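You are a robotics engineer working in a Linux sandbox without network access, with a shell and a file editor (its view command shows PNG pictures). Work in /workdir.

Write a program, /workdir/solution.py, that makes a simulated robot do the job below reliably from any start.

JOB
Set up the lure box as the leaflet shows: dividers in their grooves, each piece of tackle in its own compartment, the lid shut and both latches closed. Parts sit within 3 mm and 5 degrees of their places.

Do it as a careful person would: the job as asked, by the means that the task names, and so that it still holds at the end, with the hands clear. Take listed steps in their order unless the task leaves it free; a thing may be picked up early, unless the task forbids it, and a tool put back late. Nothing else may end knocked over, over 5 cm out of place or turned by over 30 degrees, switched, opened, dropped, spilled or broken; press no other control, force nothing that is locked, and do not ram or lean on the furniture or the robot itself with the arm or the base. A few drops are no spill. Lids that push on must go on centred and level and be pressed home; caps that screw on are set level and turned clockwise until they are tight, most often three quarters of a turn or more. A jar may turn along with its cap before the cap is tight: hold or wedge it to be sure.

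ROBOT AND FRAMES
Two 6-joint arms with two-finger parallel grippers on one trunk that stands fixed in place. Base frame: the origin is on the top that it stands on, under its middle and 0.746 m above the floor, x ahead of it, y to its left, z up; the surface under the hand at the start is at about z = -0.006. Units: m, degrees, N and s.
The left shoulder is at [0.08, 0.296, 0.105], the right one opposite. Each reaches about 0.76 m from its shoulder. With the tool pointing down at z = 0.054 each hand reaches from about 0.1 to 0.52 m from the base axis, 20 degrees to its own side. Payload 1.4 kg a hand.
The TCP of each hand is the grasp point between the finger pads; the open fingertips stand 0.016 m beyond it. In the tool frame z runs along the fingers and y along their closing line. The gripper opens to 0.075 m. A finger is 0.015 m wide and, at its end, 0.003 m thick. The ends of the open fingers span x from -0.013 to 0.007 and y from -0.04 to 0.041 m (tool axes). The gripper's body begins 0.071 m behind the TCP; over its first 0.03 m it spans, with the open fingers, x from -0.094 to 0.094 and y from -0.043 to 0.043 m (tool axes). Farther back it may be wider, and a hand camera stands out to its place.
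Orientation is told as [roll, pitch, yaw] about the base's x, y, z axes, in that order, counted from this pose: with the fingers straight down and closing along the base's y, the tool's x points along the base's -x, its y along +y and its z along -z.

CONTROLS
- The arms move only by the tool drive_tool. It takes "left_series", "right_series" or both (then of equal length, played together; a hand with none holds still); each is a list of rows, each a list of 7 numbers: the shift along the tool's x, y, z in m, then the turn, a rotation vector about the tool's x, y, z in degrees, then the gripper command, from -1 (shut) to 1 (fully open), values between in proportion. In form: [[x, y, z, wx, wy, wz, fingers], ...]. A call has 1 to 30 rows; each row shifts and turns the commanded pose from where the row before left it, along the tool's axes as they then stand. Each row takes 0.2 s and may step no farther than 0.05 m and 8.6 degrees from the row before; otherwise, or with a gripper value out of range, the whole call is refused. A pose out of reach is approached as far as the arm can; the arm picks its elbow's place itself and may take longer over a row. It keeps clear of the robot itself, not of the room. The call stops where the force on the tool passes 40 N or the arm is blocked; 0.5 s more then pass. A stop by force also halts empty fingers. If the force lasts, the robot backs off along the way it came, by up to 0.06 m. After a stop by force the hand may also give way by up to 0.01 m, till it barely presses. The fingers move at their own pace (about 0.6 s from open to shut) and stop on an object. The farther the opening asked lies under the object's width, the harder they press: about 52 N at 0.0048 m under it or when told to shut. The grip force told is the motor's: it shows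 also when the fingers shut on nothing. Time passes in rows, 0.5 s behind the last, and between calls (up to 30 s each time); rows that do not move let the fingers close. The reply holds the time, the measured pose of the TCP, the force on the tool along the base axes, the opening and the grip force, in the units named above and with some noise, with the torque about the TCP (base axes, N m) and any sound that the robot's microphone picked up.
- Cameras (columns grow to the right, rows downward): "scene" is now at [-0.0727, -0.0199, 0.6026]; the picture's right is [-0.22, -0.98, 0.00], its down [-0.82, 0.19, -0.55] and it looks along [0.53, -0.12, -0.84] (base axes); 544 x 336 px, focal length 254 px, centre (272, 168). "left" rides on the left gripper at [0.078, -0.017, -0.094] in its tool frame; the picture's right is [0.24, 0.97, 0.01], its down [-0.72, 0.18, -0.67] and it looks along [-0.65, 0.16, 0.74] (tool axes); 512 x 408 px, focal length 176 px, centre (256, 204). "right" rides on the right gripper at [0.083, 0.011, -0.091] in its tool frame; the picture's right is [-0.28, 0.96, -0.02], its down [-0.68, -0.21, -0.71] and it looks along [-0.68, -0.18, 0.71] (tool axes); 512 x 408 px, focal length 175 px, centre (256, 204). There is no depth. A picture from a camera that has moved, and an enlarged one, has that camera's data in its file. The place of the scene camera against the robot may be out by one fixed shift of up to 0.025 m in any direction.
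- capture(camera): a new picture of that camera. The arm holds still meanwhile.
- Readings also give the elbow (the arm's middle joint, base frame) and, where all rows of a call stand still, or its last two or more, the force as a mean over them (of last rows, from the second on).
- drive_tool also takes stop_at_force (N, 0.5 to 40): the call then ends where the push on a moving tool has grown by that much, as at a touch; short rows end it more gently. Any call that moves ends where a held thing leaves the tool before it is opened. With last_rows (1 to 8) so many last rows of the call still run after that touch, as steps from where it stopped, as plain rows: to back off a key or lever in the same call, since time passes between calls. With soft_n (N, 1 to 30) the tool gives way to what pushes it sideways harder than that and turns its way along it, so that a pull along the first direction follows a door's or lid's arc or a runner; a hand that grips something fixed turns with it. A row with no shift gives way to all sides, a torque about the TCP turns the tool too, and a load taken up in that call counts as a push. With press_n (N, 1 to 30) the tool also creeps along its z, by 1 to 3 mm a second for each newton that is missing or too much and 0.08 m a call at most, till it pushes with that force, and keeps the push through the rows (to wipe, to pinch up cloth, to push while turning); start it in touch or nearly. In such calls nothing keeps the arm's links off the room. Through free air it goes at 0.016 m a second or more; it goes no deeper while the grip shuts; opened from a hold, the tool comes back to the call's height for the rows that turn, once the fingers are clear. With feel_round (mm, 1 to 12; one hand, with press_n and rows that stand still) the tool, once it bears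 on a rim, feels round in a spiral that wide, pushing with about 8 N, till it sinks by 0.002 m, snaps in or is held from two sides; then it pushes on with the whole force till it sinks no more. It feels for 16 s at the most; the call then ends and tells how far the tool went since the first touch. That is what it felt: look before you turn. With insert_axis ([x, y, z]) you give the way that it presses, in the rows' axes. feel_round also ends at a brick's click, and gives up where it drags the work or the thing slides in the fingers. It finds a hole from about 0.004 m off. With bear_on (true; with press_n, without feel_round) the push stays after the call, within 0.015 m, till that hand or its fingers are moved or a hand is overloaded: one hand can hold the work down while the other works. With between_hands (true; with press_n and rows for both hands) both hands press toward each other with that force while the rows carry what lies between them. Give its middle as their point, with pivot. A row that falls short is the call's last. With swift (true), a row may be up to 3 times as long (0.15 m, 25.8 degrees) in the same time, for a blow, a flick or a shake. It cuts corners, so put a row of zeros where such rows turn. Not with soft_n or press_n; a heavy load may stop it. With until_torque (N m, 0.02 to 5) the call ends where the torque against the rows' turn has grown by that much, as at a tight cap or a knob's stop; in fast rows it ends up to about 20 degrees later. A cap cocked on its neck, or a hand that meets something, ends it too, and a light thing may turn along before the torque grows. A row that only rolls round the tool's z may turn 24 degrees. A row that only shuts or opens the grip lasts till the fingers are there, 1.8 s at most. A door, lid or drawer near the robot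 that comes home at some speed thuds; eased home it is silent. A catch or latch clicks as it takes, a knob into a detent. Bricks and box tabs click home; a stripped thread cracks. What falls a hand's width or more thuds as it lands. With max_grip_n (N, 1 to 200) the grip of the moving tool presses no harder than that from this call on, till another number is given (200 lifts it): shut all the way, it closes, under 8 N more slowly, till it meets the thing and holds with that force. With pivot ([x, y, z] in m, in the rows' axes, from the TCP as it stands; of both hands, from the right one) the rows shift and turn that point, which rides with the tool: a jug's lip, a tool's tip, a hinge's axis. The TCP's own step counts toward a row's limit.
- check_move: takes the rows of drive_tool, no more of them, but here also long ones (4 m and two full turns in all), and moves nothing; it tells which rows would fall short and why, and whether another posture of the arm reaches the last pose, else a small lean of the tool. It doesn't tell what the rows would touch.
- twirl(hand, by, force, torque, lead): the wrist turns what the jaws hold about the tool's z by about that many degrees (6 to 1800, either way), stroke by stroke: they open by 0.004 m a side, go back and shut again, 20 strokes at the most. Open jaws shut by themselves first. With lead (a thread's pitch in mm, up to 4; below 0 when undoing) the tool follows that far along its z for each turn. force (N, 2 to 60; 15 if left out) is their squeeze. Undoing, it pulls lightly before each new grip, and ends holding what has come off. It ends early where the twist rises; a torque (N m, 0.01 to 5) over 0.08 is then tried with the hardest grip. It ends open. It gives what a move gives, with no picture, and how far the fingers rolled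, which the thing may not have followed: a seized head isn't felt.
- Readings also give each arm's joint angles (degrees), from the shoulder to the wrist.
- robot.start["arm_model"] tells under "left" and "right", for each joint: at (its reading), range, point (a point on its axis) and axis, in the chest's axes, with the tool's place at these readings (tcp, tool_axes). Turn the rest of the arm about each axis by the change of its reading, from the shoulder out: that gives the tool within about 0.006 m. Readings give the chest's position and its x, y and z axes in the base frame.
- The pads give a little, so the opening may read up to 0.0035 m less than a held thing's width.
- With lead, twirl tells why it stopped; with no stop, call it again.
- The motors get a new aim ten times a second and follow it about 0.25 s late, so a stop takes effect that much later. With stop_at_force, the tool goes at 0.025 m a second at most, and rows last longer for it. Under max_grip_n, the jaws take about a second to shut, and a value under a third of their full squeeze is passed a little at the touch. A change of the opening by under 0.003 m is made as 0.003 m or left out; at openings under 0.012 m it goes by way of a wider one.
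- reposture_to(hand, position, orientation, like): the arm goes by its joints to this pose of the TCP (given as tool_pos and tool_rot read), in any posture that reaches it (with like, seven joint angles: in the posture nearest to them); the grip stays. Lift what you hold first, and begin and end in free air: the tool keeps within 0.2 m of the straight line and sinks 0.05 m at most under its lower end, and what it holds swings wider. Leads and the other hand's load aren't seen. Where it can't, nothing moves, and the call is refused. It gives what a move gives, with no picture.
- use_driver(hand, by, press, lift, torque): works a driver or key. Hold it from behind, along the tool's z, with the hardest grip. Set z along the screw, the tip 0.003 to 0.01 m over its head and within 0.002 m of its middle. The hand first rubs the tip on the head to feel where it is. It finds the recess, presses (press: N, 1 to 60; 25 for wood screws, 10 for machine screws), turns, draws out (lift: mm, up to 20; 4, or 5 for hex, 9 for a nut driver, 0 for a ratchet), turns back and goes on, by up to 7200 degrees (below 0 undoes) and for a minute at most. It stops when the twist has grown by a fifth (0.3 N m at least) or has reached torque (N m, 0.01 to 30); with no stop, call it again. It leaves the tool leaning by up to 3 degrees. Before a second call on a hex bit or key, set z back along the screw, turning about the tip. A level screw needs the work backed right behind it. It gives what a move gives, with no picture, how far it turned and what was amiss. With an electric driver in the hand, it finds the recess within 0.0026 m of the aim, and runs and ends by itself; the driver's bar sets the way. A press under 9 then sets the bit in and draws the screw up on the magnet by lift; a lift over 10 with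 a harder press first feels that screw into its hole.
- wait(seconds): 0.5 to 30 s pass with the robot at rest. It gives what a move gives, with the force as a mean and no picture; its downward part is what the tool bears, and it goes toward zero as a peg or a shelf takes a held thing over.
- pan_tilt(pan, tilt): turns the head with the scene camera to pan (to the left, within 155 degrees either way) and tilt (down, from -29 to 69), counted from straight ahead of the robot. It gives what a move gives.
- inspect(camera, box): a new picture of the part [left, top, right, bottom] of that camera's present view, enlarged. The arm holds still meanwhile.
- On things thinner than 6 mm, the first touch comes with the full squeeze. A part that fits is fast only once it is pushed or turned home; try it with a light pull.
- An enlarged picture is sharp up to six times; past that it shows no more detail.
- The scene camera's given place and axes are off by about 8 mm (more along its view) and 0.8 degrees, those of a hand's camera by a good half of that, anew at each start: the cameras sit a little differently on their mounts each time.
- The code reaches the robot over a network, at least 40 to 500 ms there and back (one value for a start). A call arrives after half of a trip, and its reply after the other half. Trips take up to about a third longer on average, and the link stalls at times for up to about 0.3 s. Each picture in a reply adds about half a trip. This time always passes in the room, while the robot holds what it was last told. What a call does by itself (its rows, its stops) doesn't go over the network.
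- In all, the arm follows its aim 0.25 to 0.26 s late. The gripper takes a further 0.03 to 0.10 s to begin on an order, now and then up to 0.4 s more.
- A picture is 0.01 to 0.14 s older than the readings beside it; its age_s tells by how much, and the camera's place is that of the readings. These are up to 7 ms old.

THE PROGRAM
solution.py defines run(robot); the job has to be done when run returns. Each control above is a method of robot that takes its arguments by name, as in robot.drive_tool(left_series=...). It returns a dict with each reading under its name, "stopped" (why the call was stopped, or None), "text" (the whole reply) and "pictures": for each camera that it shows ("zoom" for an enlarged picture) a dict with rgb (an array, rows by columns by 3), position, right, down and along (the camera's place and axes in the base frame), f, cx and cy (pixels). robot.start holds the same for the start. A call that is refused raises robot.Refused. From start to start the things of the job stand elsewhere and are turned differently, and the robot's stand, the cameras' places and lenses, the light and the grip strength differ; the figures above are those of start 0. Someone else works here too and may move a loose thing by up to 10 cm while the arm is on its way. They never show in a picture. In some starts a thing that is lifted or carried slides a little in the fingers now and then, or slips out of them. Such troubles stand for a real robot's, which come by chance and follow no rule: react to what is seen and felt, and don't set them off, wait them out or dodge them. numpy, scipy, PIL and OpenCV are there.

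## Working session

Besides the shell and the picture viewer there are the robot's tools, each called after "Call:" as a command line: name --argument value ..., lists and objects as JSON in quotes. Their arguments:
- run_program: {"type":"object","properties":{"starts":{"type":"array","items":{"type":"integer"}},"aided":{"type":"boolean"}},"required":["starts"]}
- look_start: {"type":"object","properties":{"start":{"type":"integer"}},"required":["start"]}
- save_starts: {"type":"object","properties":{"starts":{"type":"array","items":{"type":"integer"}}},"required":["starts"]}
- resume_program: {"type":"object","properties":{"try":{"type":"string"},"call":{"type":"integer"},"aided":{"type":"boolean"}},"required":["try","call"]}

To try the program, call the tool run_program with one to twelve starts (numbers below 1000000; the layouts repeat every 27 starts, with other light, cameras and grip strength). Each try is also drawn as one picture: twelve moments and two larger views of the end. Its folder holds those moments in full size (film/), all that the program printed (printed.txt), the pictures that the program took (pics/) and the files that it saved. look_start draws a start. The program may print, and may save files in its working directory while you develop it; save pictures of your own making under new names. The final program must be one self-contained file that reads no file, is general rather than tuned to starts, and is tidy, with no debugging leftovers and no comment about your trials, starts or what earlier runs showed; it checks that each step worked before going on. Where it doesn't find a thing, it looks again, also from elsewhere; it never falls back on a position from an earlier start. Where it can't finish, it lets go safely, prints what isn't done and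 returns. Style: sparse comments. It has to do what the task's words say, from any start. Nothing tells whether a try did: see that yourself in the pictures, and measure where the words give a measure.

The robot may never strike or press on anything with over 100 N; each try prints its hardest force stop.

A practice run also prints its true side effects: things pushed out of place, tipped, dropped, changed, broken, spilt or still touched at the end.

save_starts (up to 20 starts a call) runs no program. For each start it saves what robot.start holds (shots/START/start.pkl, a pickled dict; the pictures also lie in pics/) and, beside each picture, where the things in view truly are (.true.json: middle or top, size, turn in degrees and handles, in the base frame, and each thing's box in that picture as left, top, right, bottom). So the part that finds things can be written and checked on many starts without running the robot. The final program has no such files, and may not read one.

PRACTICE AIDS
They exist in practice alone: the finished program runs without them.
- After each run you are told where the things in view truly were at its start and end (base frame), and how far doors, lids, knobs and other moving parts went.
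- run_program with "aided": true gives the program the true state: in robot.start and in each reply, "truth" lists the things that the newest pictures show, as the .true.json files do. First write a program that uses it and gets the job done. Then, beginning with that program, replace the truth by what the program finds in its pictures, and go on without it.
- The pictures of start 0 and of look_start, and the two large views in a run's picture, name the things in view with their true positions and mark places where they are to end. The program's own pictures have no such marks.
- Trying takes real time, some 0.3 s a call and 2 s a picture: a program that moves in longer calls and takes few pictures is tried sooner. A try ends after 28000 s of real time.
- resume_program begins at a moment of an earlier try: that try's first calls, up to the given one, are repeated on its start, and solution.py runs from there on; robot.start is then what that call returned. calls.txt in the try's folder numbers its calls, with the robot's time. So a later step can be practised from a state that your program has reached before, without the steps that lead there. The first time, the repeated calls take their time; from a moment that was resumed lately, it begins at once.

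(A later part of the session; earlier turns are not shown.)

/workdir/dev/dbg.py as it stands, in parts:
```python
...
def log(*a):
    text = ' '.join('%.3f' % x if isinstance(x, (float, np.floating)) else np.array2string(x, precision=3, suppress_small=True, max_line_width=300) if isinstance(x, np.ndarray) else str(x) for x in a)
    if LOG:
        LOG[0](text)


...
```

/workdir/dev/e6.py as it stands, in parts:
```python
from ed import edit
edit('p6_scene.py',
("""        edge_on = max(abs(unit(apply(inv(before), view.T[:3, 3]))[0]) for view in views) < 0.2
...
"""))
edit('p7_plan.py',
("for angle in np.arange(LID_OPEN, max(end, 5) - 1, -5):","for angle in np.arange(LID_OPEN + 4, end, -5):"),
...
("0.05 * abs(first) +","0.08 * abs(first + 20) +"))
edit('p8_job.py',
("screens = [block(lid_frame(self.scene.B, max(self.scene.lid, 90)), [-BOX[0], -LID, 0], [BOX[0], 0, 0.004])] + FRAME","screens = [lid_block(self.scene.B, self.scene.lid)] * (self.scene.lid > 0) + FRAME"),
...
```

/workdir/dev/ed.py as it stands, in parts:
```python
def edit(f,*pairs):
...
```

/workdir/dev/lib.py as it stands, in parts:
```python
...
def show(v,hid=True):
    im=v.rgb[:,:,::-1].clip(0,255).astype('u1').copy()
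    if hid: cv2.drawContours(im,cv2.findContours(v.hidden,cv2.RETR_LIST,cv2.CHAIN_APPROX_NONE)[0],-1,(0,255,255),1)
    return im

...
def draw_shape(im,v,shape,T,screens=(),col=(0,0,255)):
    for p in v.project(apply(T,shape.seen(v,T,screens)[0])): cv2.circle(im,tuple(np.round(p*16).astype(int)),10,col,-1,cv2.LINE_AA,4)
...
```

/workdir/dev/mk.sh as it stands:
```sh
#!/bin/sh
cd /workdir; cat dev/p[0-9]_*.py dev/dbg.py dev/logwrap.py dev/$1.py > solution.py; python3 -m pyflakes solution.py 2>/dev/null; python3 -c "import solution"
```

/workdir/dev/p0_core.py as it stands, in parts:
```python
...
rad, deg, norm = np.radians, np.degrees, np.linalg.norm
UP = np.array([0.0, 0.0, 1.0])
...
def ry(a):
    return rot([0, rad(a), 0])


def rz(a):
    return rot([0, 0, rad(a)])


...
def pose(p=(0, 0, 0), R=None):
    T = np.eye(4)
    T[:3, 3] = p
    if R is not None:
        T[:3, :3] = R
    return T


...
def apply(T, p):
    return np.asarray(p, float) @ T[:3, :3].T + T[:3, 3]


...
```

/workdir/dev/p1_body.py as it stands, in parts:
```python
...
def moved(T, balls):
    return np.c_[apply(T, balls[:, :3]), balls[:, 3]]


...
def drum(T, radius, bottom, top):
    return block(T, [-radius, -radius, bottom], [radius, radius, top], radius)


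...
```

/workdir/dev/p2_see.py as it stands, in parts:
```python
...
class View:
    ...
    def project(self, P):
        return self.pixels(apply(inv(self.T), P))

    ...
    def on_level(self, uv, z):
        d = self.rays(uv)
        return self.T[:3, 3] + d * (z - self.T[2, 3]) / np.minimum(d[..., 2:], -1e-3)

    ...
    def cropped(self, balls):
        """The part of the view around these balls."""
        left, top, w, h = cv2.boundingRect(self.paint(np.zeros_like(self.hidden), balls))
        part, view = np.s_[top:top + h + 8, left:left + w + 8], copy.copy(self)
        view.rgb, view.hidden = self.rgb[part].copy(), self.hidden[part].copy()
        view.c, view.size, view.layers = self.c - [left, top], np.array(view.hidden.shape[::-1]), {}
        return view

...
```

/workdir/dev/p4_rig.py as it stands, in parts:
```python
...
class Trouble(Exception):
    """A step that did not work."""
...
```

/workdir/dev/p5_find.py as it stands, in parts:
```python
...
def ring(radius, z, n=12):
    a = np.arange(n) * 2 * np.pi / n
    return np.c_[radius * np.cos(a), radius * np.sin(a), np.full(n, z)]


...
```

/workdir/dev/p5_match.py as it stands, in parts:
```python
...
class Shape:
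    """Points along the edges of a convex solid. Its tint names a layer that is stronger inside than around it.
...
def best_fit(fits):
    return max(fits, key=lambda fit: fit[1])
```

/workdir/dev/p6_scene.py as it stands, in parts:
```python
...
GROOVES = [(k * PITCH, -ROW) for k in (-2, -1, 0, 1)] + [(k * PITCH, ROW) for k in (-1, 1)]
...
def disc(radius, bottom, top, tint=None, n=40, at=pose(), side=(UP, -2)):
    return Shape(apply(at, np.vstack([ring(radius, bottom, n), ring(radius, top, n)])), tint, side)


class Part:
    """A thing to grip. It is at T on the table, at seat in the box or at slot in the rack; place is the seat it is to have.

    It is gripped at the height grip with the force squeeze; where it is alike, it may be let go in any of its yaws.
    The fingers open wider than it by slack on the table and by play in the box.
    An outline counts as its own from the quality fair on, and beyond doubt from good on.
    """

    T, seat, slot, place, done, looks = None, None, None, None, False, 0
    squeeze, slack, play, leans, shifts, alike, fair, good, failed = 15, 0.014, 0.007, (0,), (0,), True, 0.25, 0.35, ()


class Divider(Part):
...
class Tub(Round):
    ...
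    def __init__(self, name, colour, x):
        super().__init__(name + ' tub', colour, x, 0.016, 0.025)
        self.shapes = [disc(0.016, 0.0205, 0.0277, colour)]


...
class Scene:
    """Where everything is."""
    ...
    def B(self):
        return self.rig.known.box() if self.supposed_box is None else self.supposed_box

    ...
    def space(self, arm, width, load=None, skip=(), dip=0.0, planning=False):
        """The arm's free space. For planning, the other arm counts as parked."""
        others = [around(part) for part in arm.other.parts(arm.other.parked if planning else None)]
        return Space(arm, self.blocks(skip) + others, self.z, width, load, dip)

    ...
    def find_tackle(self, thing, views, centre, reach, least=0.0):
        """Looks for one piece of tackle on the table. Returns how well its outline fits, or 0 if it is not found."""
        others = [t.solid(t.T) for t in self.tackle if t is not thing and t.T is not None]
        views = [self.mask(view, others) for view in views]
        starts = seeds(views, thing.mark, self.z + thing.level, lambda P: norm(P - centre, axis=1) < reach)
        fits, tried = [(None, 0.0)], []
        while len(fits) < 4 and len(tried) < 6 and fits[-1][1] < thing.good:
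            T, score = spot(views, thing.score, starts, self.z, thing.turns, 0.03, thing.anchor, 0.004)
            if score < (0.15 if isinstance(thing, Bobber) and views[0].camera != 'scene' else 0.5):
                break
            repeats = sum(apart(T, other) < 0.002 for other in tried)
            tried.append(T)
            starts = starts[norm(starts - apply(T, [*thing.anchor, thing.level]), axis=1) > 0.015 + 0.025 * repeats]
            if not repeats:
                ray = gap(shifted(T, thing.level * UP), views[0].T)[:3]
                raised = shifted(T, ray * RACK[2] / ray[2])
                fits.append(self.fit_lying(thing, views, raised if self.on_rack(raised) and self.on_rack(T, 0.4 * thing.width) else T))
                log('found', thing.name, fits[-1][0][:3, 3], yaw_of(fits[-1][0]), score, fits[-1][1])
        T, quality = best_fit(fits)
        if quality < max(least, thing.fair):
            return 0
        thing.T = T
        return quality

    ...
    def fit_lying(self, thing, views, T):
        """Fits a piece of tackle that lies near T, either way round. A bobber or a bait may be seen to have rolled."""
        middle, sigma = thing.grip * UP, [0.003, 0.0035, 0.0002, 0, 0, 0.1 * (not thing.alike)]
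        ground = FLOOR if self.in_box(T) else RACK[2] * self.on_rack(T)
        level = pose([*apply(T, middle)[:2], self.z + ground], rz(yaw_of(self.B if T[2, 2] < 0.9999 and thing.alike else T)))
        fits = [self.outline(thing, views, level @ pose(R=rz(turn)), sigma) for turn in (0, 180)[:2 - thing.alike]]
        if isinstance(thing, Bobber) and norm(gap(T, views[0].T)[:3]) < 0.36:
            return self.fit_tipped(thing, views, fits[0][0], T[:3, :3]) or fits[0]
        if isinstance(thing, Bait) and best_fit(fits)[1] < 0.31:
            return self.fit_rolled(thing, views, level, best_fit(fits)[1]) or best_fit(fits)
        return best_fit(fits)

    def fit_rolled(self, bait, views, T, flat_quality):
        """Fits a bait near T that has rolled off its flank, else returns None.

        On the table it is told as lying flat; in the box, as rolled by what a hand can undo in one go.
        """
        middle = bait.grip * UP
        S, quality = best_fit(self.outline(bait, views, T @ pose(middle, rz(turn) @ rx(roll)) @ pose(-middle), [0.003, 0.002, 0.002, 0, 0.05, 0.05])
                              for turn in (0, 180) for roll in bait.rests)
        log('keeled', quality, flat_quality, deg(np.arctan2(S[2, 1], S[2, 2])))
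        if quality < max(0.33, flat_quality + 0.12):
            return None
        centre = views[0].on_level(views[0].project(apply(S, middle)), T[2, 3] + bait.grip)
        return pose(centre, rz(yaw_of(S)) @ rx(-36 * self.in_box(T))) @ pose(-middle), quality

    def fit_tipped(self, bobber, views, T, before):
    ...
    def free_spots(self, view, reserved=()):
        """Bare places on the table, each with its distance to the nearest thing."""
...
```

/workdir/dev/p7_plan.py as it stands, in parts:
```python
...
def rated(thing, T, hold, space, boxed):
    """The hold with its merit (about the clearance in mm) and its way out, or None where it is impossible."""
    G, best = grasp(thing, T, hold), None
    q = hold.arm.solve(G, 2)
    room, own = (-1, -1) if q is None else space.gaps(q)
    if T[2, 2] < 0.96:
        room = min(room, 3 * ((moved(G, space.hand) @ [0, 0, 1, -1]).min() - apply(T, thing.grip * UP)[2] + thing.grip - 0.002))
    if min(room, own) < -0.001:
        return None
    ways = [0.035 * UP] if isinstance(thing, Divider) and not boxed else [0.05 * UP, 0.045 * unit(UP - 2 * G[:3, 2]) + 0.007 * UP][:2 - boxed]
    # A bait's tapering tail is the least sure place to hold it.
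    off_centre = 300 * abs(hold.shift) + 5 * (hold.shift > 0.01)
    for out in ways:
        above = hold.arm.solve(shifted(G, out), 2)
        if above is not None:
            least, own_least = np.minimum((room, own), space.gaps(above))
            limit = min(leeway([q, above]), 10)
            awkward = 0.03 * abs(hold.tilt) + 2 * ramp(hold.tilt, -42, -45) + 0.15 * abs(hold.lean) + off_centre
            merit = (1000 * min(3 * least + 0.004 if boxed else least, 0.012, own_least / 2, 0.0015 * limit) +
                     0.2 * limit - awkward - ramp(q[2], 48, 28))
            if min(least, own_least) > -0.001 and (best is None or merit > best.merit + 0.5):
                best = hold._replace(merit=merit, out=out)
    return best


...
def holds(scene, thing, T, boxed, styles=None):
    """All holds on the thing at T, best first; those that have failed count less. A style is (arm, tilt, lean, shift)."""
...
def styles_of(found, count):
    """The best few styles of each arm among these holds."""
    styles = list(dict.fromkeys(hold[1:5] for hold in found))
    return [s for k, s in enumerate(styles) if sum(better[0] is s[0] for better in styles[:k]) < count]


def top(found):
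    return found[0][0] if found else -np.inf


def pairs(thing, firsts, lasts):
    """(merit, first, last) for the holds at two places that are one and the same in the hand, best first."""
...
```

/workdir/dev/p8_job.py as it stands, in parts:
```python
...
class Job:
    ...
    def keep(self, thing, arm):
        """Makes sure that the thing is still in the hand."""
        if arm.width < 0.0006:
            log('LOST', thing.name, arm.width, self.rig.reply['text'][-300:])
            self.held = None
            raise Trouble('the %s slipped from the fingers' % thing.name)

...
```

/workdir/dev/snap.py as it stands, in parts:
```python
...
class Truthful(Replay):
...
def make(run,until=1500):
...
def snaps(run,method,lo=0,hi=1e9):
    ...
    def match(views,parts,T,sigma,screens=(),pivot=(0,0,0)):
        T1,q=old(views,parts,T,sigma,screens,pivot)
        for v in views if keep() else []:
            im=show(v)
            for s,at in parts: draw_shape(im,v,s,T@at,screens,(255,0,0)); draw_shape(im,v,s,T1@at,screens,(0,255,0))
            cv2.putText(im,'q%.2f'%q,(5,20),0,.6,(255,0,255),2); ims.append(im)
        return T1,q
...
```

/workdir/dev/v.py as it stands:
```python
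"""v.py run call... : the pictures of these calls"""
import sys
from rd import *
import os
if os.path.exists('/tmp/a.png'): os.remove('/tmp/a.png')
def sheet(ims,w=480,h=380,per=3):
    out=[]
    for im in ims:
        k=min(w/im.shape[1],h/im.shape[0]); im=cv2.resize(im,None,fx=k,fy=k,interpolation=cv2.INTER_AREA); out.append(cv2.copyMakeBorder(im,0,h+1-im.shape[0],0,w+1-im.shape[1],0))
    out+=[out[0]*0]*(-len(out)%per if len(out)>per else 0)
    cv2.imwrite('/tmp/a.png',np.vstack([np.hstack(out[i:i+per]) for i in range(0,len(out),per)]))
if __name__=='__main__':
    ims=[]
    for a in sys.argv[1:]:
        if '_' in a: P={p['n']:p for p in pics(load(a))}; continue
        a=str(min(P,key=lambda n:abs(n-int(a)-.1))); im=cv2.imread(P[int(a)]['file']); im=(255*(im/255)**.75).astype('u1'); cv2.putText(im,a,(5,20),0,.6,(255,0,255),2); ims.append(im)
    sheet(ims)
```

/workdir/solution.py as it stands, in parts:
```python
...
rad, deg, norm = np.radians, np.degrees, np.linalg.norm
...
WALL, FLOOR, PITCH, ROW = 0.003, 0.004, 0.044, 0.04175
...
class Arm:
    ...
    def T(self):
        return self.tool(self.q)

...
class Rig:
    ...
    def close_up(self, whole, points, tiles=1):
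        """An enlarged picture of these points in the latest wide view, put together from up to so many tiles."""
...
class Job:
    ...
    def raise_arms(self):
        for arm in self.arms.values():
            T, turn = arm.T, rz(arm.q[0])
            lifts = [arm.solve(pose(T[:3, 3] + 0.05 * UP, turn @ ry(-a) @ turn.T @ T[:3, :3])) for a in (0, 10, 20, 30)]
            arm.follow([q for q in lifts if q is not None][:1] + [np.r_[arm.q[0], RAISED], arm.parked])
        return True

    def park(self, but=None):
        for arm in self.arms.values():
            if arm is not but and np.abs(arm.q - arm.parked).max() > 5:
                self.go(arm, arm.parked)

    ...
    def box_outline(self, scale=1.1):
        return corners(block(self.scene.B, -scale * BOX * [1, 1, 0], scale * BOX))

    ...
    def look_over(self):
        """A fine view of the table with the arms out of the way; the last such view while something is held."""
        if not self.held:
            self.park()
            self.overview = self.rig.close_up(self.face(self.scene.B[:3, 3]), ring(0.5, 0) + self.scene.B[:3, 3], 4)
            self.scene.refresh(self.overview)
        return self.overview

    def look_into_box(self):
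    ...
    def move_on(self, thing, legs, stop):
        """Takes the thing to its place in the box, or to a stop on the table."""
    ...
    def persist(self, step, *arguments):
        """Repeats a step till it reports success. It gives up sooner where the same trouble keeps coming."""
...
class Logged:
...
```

```bash
cd /workdir && cat dev/snap.py dev/r14.py dev/r10.py; grep -n "def has" -A4 dev/p4_rig.py; grep -n "def round_score" -A14 dev/p5_find.py; grep -n "def spot" -A22 dev/p5_find.py; grep -n "def drum" -A5 dev/p0_core.py dev/p1_body.py; grep -n "def behind" -A16 dev/p*.py
```

```text
"""snap.py run... : replays runs with their own code, pickles the Job at the entry of chosen methods.
snaps(run, method) then yields (call, job, args) made of the PRESENT code, wired to the logged replies."""
import sys,io,types,pickle,importlib.util,contextlib
import lib
from lib import *
METHODS='sight sight_held stow locate check_seats shut_lid close_latch recover keep survey fit_divider sight_box find_box put_back'.split()
class Pk(pickle.Pickler):
    def persistent_id(s,o):
        if isinstance(o,(types.FunctionType,Replay,types.GeneratorType,itertools.chain)) or type(o).__name__ in('View','Shape'): return 'x'
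        if isinstance(o,np.ndarray) and o.size>1e5: return 'x'
class OldHold:
    def __new__(c,*a): return Hold(*(a if len(a)==7 else a[:4]+(0,)+a[4:]))
class Un(pickle.Unpickler):
    def persistent_load(s,i): return None
    def find_class(s,m,n):
        if n=='Hold': return OldHold
        return getattr(lib,n) if m=='sol' else super().find_class(m,n)
class Truthful(Replay):
    last_text=''
    @property
    def seen_truth(s):
        now=[]; k=s.i
        while k>0 and not(now and s.L[k][1]=='drive_tool'): now+=(s.L[k][3].get('truth') or [])*bool(s.L[k][3].get('pictures')); k-=1
        return dict(now=now,**{'box':t for t in now if t['name']=='lure box'})
def make(run,until=1500):
    spec=importlib.util.spec_from_file_location('sol',f'/workdir/runs/{run}/solution.py'); S=importlib.util.module_from_spec(spec); sys.modules['sol']=S; spec.loader.exec_module(S)
    R=Replay(run); R.L=R.L[:until]; R.__dict__.update(seen_truth=None,last_text=''); out=[]
    for m in METHODS:
        def new(self,*a,m=m,old=getattr(S.Job,m,None)):
            f=io.BytesIO(); Pk(f).dump((self,a)); out.append((m,R.i,f.getvalue()))
            for e in R.L[1:max(1,R.i-30)]:
                for p in e[3].get('pictures',{}).values(): p.pop('rgb',0)
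            return old(self,*a)
        setattr(S.Job,m,new)
    try:
        with contextlib.redirect_stdout(io.StringIO()): S.run(R)
    except Replay.End: pass
    pickle.dump(out,open(f'/workdir/runs/{run}/snaps.pkl','wb')); print(run,R.i,len(R.L),len(out))
def snaps(run,method,lo=0,hi=1e9):
    if not os.path.exists(f'/workdir/runs/{run}/snaps.pkl'): make(run)
    R=Truthful(run); fresh={t.name:t for t in tackle_list()}
    for m,i,b in pickle.load(open(f'/workdir/runs/{run}/snaps.pkl','rb')):
        if m==method and lo<=i<=hi:
            job,a=Un(io.BytesIO(b)).load(); R.i=i; job.rig.robot=R; job.rig.lenses=dict(R.start['pictures'])
            for t in job.scene.tackle: t.__dict__.update(fresh[t.name].__dict__)
            job.__dict__.setdefault('begun',set())
            yield i,job,a
def watch(ims,keep=lambda:True):
    """draws every outline fit into ims"""
    old=lib.match
    def match(views,parts,T,sigma,screens=(),pivot=(0,0,0)):
        T1,q=old(views,parts,T,sigma,screens,pivot)
        for v in views if keep() else []:
            im=show(v)
            for s,at in parts: draw_shape(im,v,s,T@at,screens,(255,0,0)); draw_shape(im,v,s,T1@at,screens,(0,255,0))
            cv2.putText(im,'q%.2f'%q,(5,20),0,.6,(255,0,255),2); ims.append(im)
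        return T1,q
    lib.match=match
if __name__=='__main__':
    from multiprocessing import Pool
    with Pool(2,maxtasksperchild=1) as P: P.map(make,sys.argv[1:],1)


JOB = []


def run(robot):
    robot = Logged(robot) if type(robot).__name__!='Replay' else robot
    job = Job(robot); sc = job.scene; JOB.append(job)
    job.raise_arms(); job.persist(job.survey); rng = np.random.default_rng(int(abs(sc.B[0, 3]) * 1e6))
    for g in GROOVES:
        d = Divider(0); d.slot = None; d.seat = d.place = pose([*g, FLOOR]); sc.dividers.append(d)
    for th in (sc.tackle[0], sc.tackle[2]):
        try:
            log('== tip', th.name)
            P, room = sc.free_spots(job.look_over()); P = P[np.argsort(abs(norm(P - th.T[:3, 3], axis=1) - 0.075))]
            for _ in range(4):
                firsts = holds(sc, th, th.T, False, [(job.arms['right'], t, 0, 0) for t in (40, -42)]); T0 = th.T; legs = None
                for p in P[:200] if firsts else []:
                    S = pose(p + th.grip * UP + (0.002 if th.mark == 'red' else 0.035) * UP, rz(rng.uniform(0, 360)) @ ry(82 if th.mark == 'red' else 97)) @ pose(-th.grip * UP)
                    legs = pairs(th, firsts, holds(sc, th, S, False, styles_of(firsts, 4)) if th.mark == 'red' else high(job, th, S, firsts))
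                    if top(legs) > 2: break
                if not legs: print('cannot tip', th.name); break
                try: job.move_on(th, legs, S); th.T = T0; break
                except Trouble as e: log('TROUBLE', e)
            job.park(); log('== stow', th.name)
            if legs: job.persist(job.stow, th); print(th.name, check(job, th, sc.where(th)))
        except Trouble as e: log('FAILED', e); print('FAILED', th.name, e)
        if job.held: break


def high(job, th, S, firsts):
    arm = job.arms['right']; sp = grip_space(job.scene, th, arm, False); out = []
    for st in styles_of(firsts, 4):
        for yaw in (0, 180):
            h = Hold(10, *st, yaw, 0.04 * UP); qs = [arm.solve(shifted(grasp(th, S, h), z * UP), 4) for z in (0, 0.04)]
            if all(q is not None and min(sp.gaps(q)) > 0.001 for q in qs): out.append(h)
    return out


JOB, plain_run = [], run


def run(robot):
    import time; t0=time.time()
    robot = Logged(robot) if type(robot).__name__!='Replay' else robot
    try:
        plain_run(robot); job=JOB[0]
        job.rig.close_up(job.face(job.scene.B[:3,3]),job.box_outline())
    except Exception as e:
        if type(e).__name__=='End': raise
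        import traceback; log(traceback.format_exc()); print(traceback.format_exc()[-400:])
    print('END',round(time.time()-t0),round(time.process_time()),__import__('resource').getrusage(0).ru_maxrss//1000)
373:    def has(self, thing):
374-        return self.opening == 0 and max(0.0006, 0.7 * thing.width - 0.002) < self.width < 1.2 * thing.width + 0.002
375-
376-
377-class Rig:
191:def round_score(colour, radius, z):
192-    def score(read):
193-        inside = np.vstack([ring(0.8 * radius, z), ring(0.4 * radius, z, 5)])
194-        around_it = ring(1.5 * radius + 0.004, z, 16)
195-        return (read(colour, inside, 0.3).mean(1) - 3 * read(colour, around_it).mean(1) -
196-                0.4 * (1 - read('pale', ring(radius + 0.028, 0.01), 0.8).mean(1)))
197-    return score
198-
199-
200-def bait_score(colour):
201-    def score(read):
202-        flanks = np.vstack([lattice([-0.02, -0.007, 0.007, 0.02], [-0.02, 0.02], [0.009]), lattice([-0.041, 0.041], [0], [0.009])])
203-        bare = 0.4 * (1 - read('pale', flanks * [1.4, 1.7, 1], 0.8).mean(1))
204-        if colour != 'white':
205-            body = np.vstack([lattice(np.linspace(-0.028, 0.028, 9), [0], [0.01]), lattice([-0.012, 0, 0.012], [-0.006, 0.006], [0.01])])
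105:def spot(views, score, starts, z, turns, size, anchor=(0, 0), spread=0.01):
106-    """The pose on the table z that scores best, and its score.
107-
108-    score(read) rates many poses at once; read(layer, points, unseen) gives the layer at points of the thing.
109-    The search begins with the thing's anchor at each of the starts, in so many turns.
110-    """
111-    rng = np.random.default_rng(0)
112-
113-    def placed(X, points):
114-        c, s = np.cos(X[:, 2:]), np.sin(X[:, 2:])
115-        x, y = points[:, 0] - anchor[0], points[:, 1] - anchor[1]
116-        return np.dstack([X[:, :1] + c * x - s * y, X[:, 1:2] + s * x + c * y, 0 * c + z + points[:, 2]])
117-
118-    def rate(X):
119-        return score(lambda name, points, unseen=0.0: gather(views, name, placed(X, points), unseen))
120-
121-    if not len(starts):
122-        return None, -1.0
123-    X = np.repeat(np.asarray(starts, float), turns, axis=0)
124-    X[:, 2] = (np.arange(len(X)) + np.repeat(rng.random(len(starts)), turns)) * 2 * np.pi / turns * (turns > 1)
125-    step = np.array([spread, spread, min(np.pi / turns, 2 * spread / size) * (turns > 1)])
126-    for keep in (60, 40, 25, 15, 10, 6, 4, 3, 1):
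127-        values = np.concatenate([rate(part) for part in np.array_split(X, len(X) // 1000 + 1)])
dev/p1_body.py:18:def drum(T, radius, bottom, top):
dev/p1_body.py-19-    return block(T, [-radius, -radius, bottom], [radius, radius, top], radius)
dev/p1_body.py-20-
dev/p1_body.py-21-
dev/p1_body.py-22-def around(balls):
dev/p1_body.py-23-    """A block that holds these balls."""
dev/p2_see.py:89:def behind(P, eye, blocks):
dev/p2_see.py-90-    """Which points have one of the blocks between them and the eye."""
dev/p2_see.py-91-    hit = np.zeros(len(P), bool)
dev/p2_see.py-92-    for T, half, _ in blocks:
dev/p2_see.py-93-        I = inv(T)
dev/p2_see.py-94-        e = apply(I, eye)
dev/p2_see.py-95-        d = apply(I, P) - e + 1e-12
dev/p2_see.py-96-        a, b = (-half - e) / d, (half - e) / d
dev/p2_see.py-97-        near, far = np.minimum(a, b).max(1), np.maximum(a, b).min(1)
dev/p2_see.py-98-        hit |= (near < far) & (near < 1) & (far > 0)
dev/p2_see.py-99-    return hit
dev/p2_see.py-100-
```

```bash
cd /workdir && cat > dev/e1.py <<'EOF'
from ed import edit
edit('p6_scene.py',
("""        self.shapes = [disc(0.016, 0.0205, 0.0277, colour)]
""","""        self.shapes, self.body = [disc(0.016, 0.0205, 0.0277, colour)], Shape(np.vstack([ring(0.0148, 0, 40), ring(0.015, 0.0277, 40)]))
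"""),
("""    T, seat, slot, place, done, looks = None, None, None, None, False, 0
""","""    T, seat, slot, place, done, fallen, looks = None, None, None, None, False, False, 0
"""),
("""A bobber or a bait may be seen to have rolled.\"\"\"""","""It may be seen to have tipped or rolled.\"\"\""""),
("""            return self.fit_rolled(thing, views, level, best_fit(fits)[1]) or best_fit(fits)
        return best_fit(fits)
""","""            return self.fit_rolled(thing, views, level, best_fit(fits)[1]) or best_fit(fits)
        if isinstance(thing, Tub) and thing.fallen and fits[0][1] < 0.5:
            fits.append(self.fit_toppled(thing, views, T, self.z + ground))
        return best_fit(fits)

    def fit_toppled(self, tub, views, T, ground):
        \"\"\"Fits a tub near T that lies on its side. It is told as tipped only by what a hand has to undo for it to right itself.\"\"\"
        middle, parts = tub.grip * UP, [(shape, pose()) for shape in tub.shapes + [tub.body]]
        centre, screens = views[0].on_level(views[0].project(apply(T, middle)), ground + tub.width / 2), self.screens(views, T, [tub])

        def fit(S):
            return match(views, parts, S, [0.0002, 0.003, 0.003, 0.2, 0, 0], screens + [drum(S, 0.011, 0.002, 0.026)], middle)

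        S, quality = fit(best_fit(fit(pose(centre, rz(yaw) @ ry(88)) @ pose(-middle)) for yaw in range(0, 360, 30))[0])
        log('toppled', quality, apply(S, middle), deg(np.arctan2(S[1, 2], S[0, 2])))
        return S @ pose(middle, ry(-26)) @ pose(-middle), quality
"""))
edit('p7_plan.py',("apply(T, thing.grip * UP)[2] + thing.grip - 0.002))","apply(T, thing.grip * UP)[2] + thing.width / 2 - 0.003))"))
edit('p8_job.py',("""            self.held = None
            raise Trouble('the %s slipped""","""            self.held, thing.fallen = None, True
            raise Trouble('the %s slipped"""))
EOF
cat dev/ed.py | head -20; cd dev && python3 e1.py && cat > t1.py <<'EOF'
from snap import *
from v import sheet
import time
make('062_start500',760) if not os.path.exists('/workdir/runs/062_start500/snaps.pkl') else 0
ims=[]
old=Scene.fit_toppled
def ft(self,tub,views,T,g):
    t=time.process_time(); S,q=old(self,tub,views,T,g); v=views[0].cropped(moved(S,tub.balls+[0,0,0,.02]))
    im=show(v); R=S@pose(tub.grip*UP,ry(26))@pose(-tub.grip*UP)
    for s in tub.shapes+[tub.body]: draw_shape(im,v,s,R,[],(0,255,0))
    im=cv2.resize(im,None,fx=300/im.shape[0],fy=300/im.shape[0])
    cv2.putText(im,'q%.2f %.1fs'%(q,time.process_time()-t),(5,20),0,.6,(255,0,255),2); ims.append(im); return S,q
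Scene.fit_toppled=ft
for m,lo,hi in(('recover',330,345),('sight',455,730)):
  for i,job,a in snaps('062_start500',m,lo,hi):
    a[0].fallen=True; print('--',m,i)
    try: getattr(job,m)(*a)
    except BaseException as e: print(type(e).__name__,e)
sheet(ims,330,300,4)
EOF
python3 t1.py 2>&1 | cut -c1-200 | tail -50
```

```text
def edit(f,*pairs):
    p='/workdir/dev/'+f; s=open(p).read()
    for a,b in pairs:
        if isinstance(a,tuple):
            assert s.count(a[0])==1,(f,a,s.count(a[0])); i=s.index(a[0]); j=s.index(a[1],i) if a[1] else len(s); s=s[:i]+b+s[j:]
        else:
            assert s.count(a)==1,(f,a,s.count(a)); s=s.replace(a,b)
    open(p,'w').write(s)
062_start500 760 760 148
-- recover 338
End call 353: logged drive_tool, asked pan_tilt
-- sight 461
-- sight 537
-- sight 565
-- sight 641
-- sight 644
-- sight 716
-- sight 722
```

View /tmp/a.png

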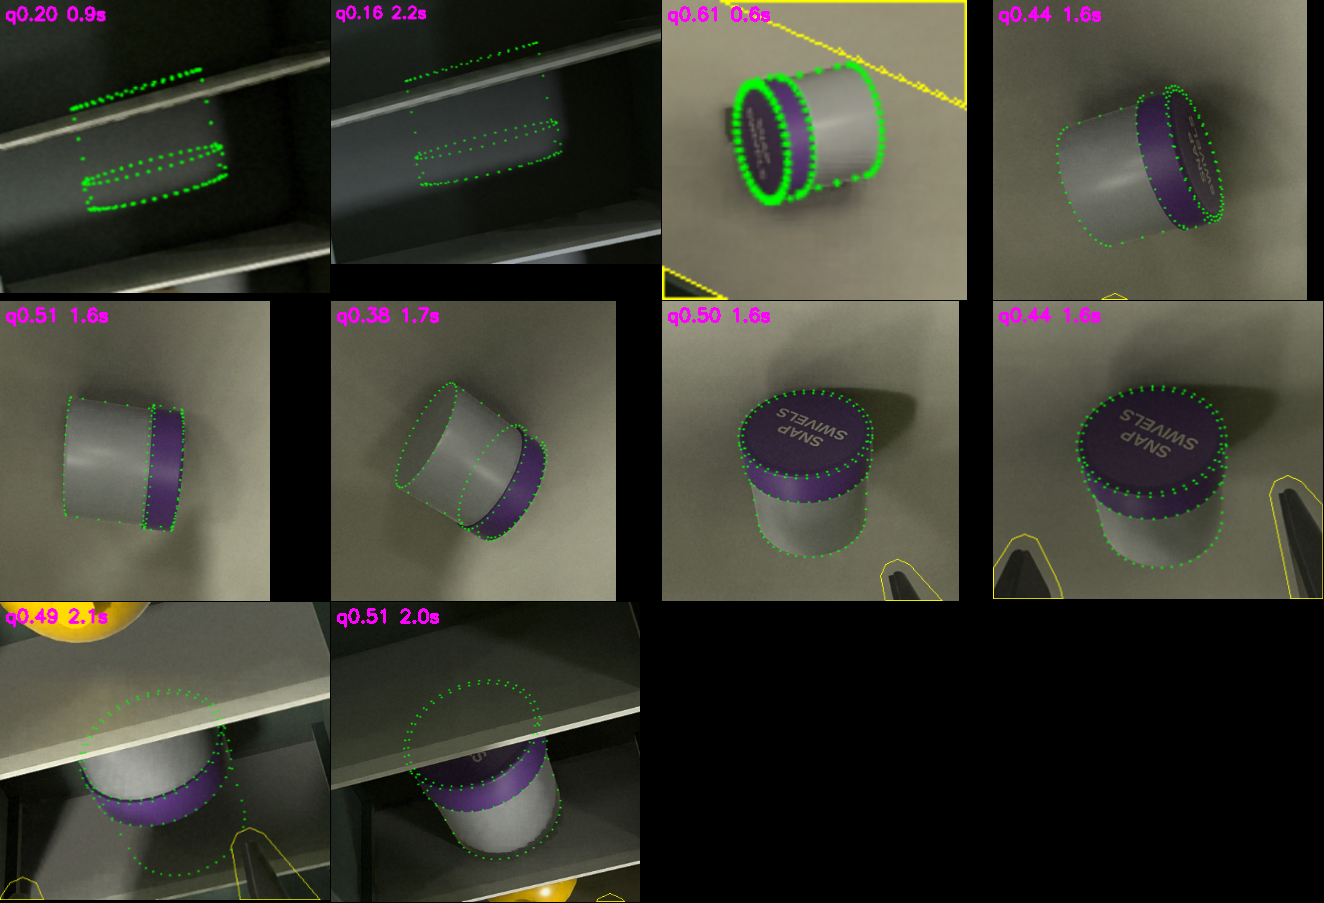

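```bash
cd /workdir/dev && cat > e1.py <<'EOF'
from ed import edit
edit('p6_scene.py',
("""thing.fallen and fits[0][1] < 0.5:
            fits.append(self.fit_toppled(thing, views, T, self.z + ground))
""","""thing.fallen and fits[0][1] < 0.45:
            toppled = self.fit_toppled(thing, views, T, self.z + ground)
            return toppled if toppled[1] > max(fits[0][1] + 0.1, 0.3) else fits[0]
"""),
("if score < (0.15 if isinstance(thing, Bobber) and views[0].camera != 'scene' else 0.5):",
 "if score < (0.15 if tipped else 0.5):"),
("""        fits, tried = [(None, 0.0)], []
""","""        fits, tried = [(None, 0.0)], []
        tipped = views[0].camera != 'scene' if isinstance(thing, Bobber) else thing.fallen and isinstance(thing, Tub)
"""))
edit('p6_scene.py',("tipped = views[0]","maybe_tipped = views[0]"),("0.15 if tipped","0.15 if maybe_tipped"))
edit('p7_plan.py',("""        room = min(room, 3 * ((moved(G, space.hand) @ [0, 0, 1, -1]).min() - apply(T, thing.grip * UP)[2] + thing.width / 2 - 0.003))
""","""        ground = apply(T, thing.grip * UP)[2] - min(thing.grip, thing.width / 2)
        room = min(room, 3 * ((moved(G, space.hand) @ [0, 0, 1, -1]).min() - ground - 0.002))
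"""))
EOF
python3 e1.py && cat > r16.py <<'EOF'


JOB = []


def run(robot):
    robot = Logged(robot) if type(robot).__name__!='Replay' else robot
    job = Job(robot); sc = job.scene; JOB.append(job)
    job.raise_arms(); job.persist(job.survey); rng = np.random.default_rng(int(abs(sc.B[0, 3]) * 1e6))
    for g in GROOVES:
        d = Divider(0); d.slot = None; d.seat = d.place = pose([*g, FLOOR]); sc.dividers.append(d)
    for th in (sc.tackle[1], sc.tackle[3]):
        try:
            log('== tip', th.name)
            P, room = sc.free_spots(job.look_over()); P = P[np.argsort(abs(norm(P - th.T[:3, 3], axis=1) - 0.075))]
            for _ in range(4):
                firsts = holds(sc, th, th.T, False, [(job.arms['right'], t, 0, 0) for t in (40, -42)]); T0 = th.T; legs = None
                for p in P[:200] if firsts else []:
                    S = pose(p + 0.019 * UP, rz(rng.uniform(0, 360)) @ ry(82)) @ pose(-th.grip * UP)
                    legs = pairs(th, firsts, holds(sc, th, S, False, styles_of(firsts, 4)))
                    if top(legs) > 2: break
                if not legs: print('cannot tip', th.name); break
                try: job.move_on(th, legs, S); th.T = None; th.fallen = True; break
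                except Trouble as e: log('TROUBLE', e)
            job.park(); log('== stow', th.name)
            if legs: job.persist(job.stow, th); print(th.name, 'done')
        except Trouble as e: log('FAILED', e); print('FAILED', th.name, e)
        if job.held: break
    job.rig.close_up(job.look_into_box(), job.box_outline())
EOF
cd /workdir && cp solution.py keep046/sol_062.py && sh dev/mk.sh r16
```

```text
(no output)
```

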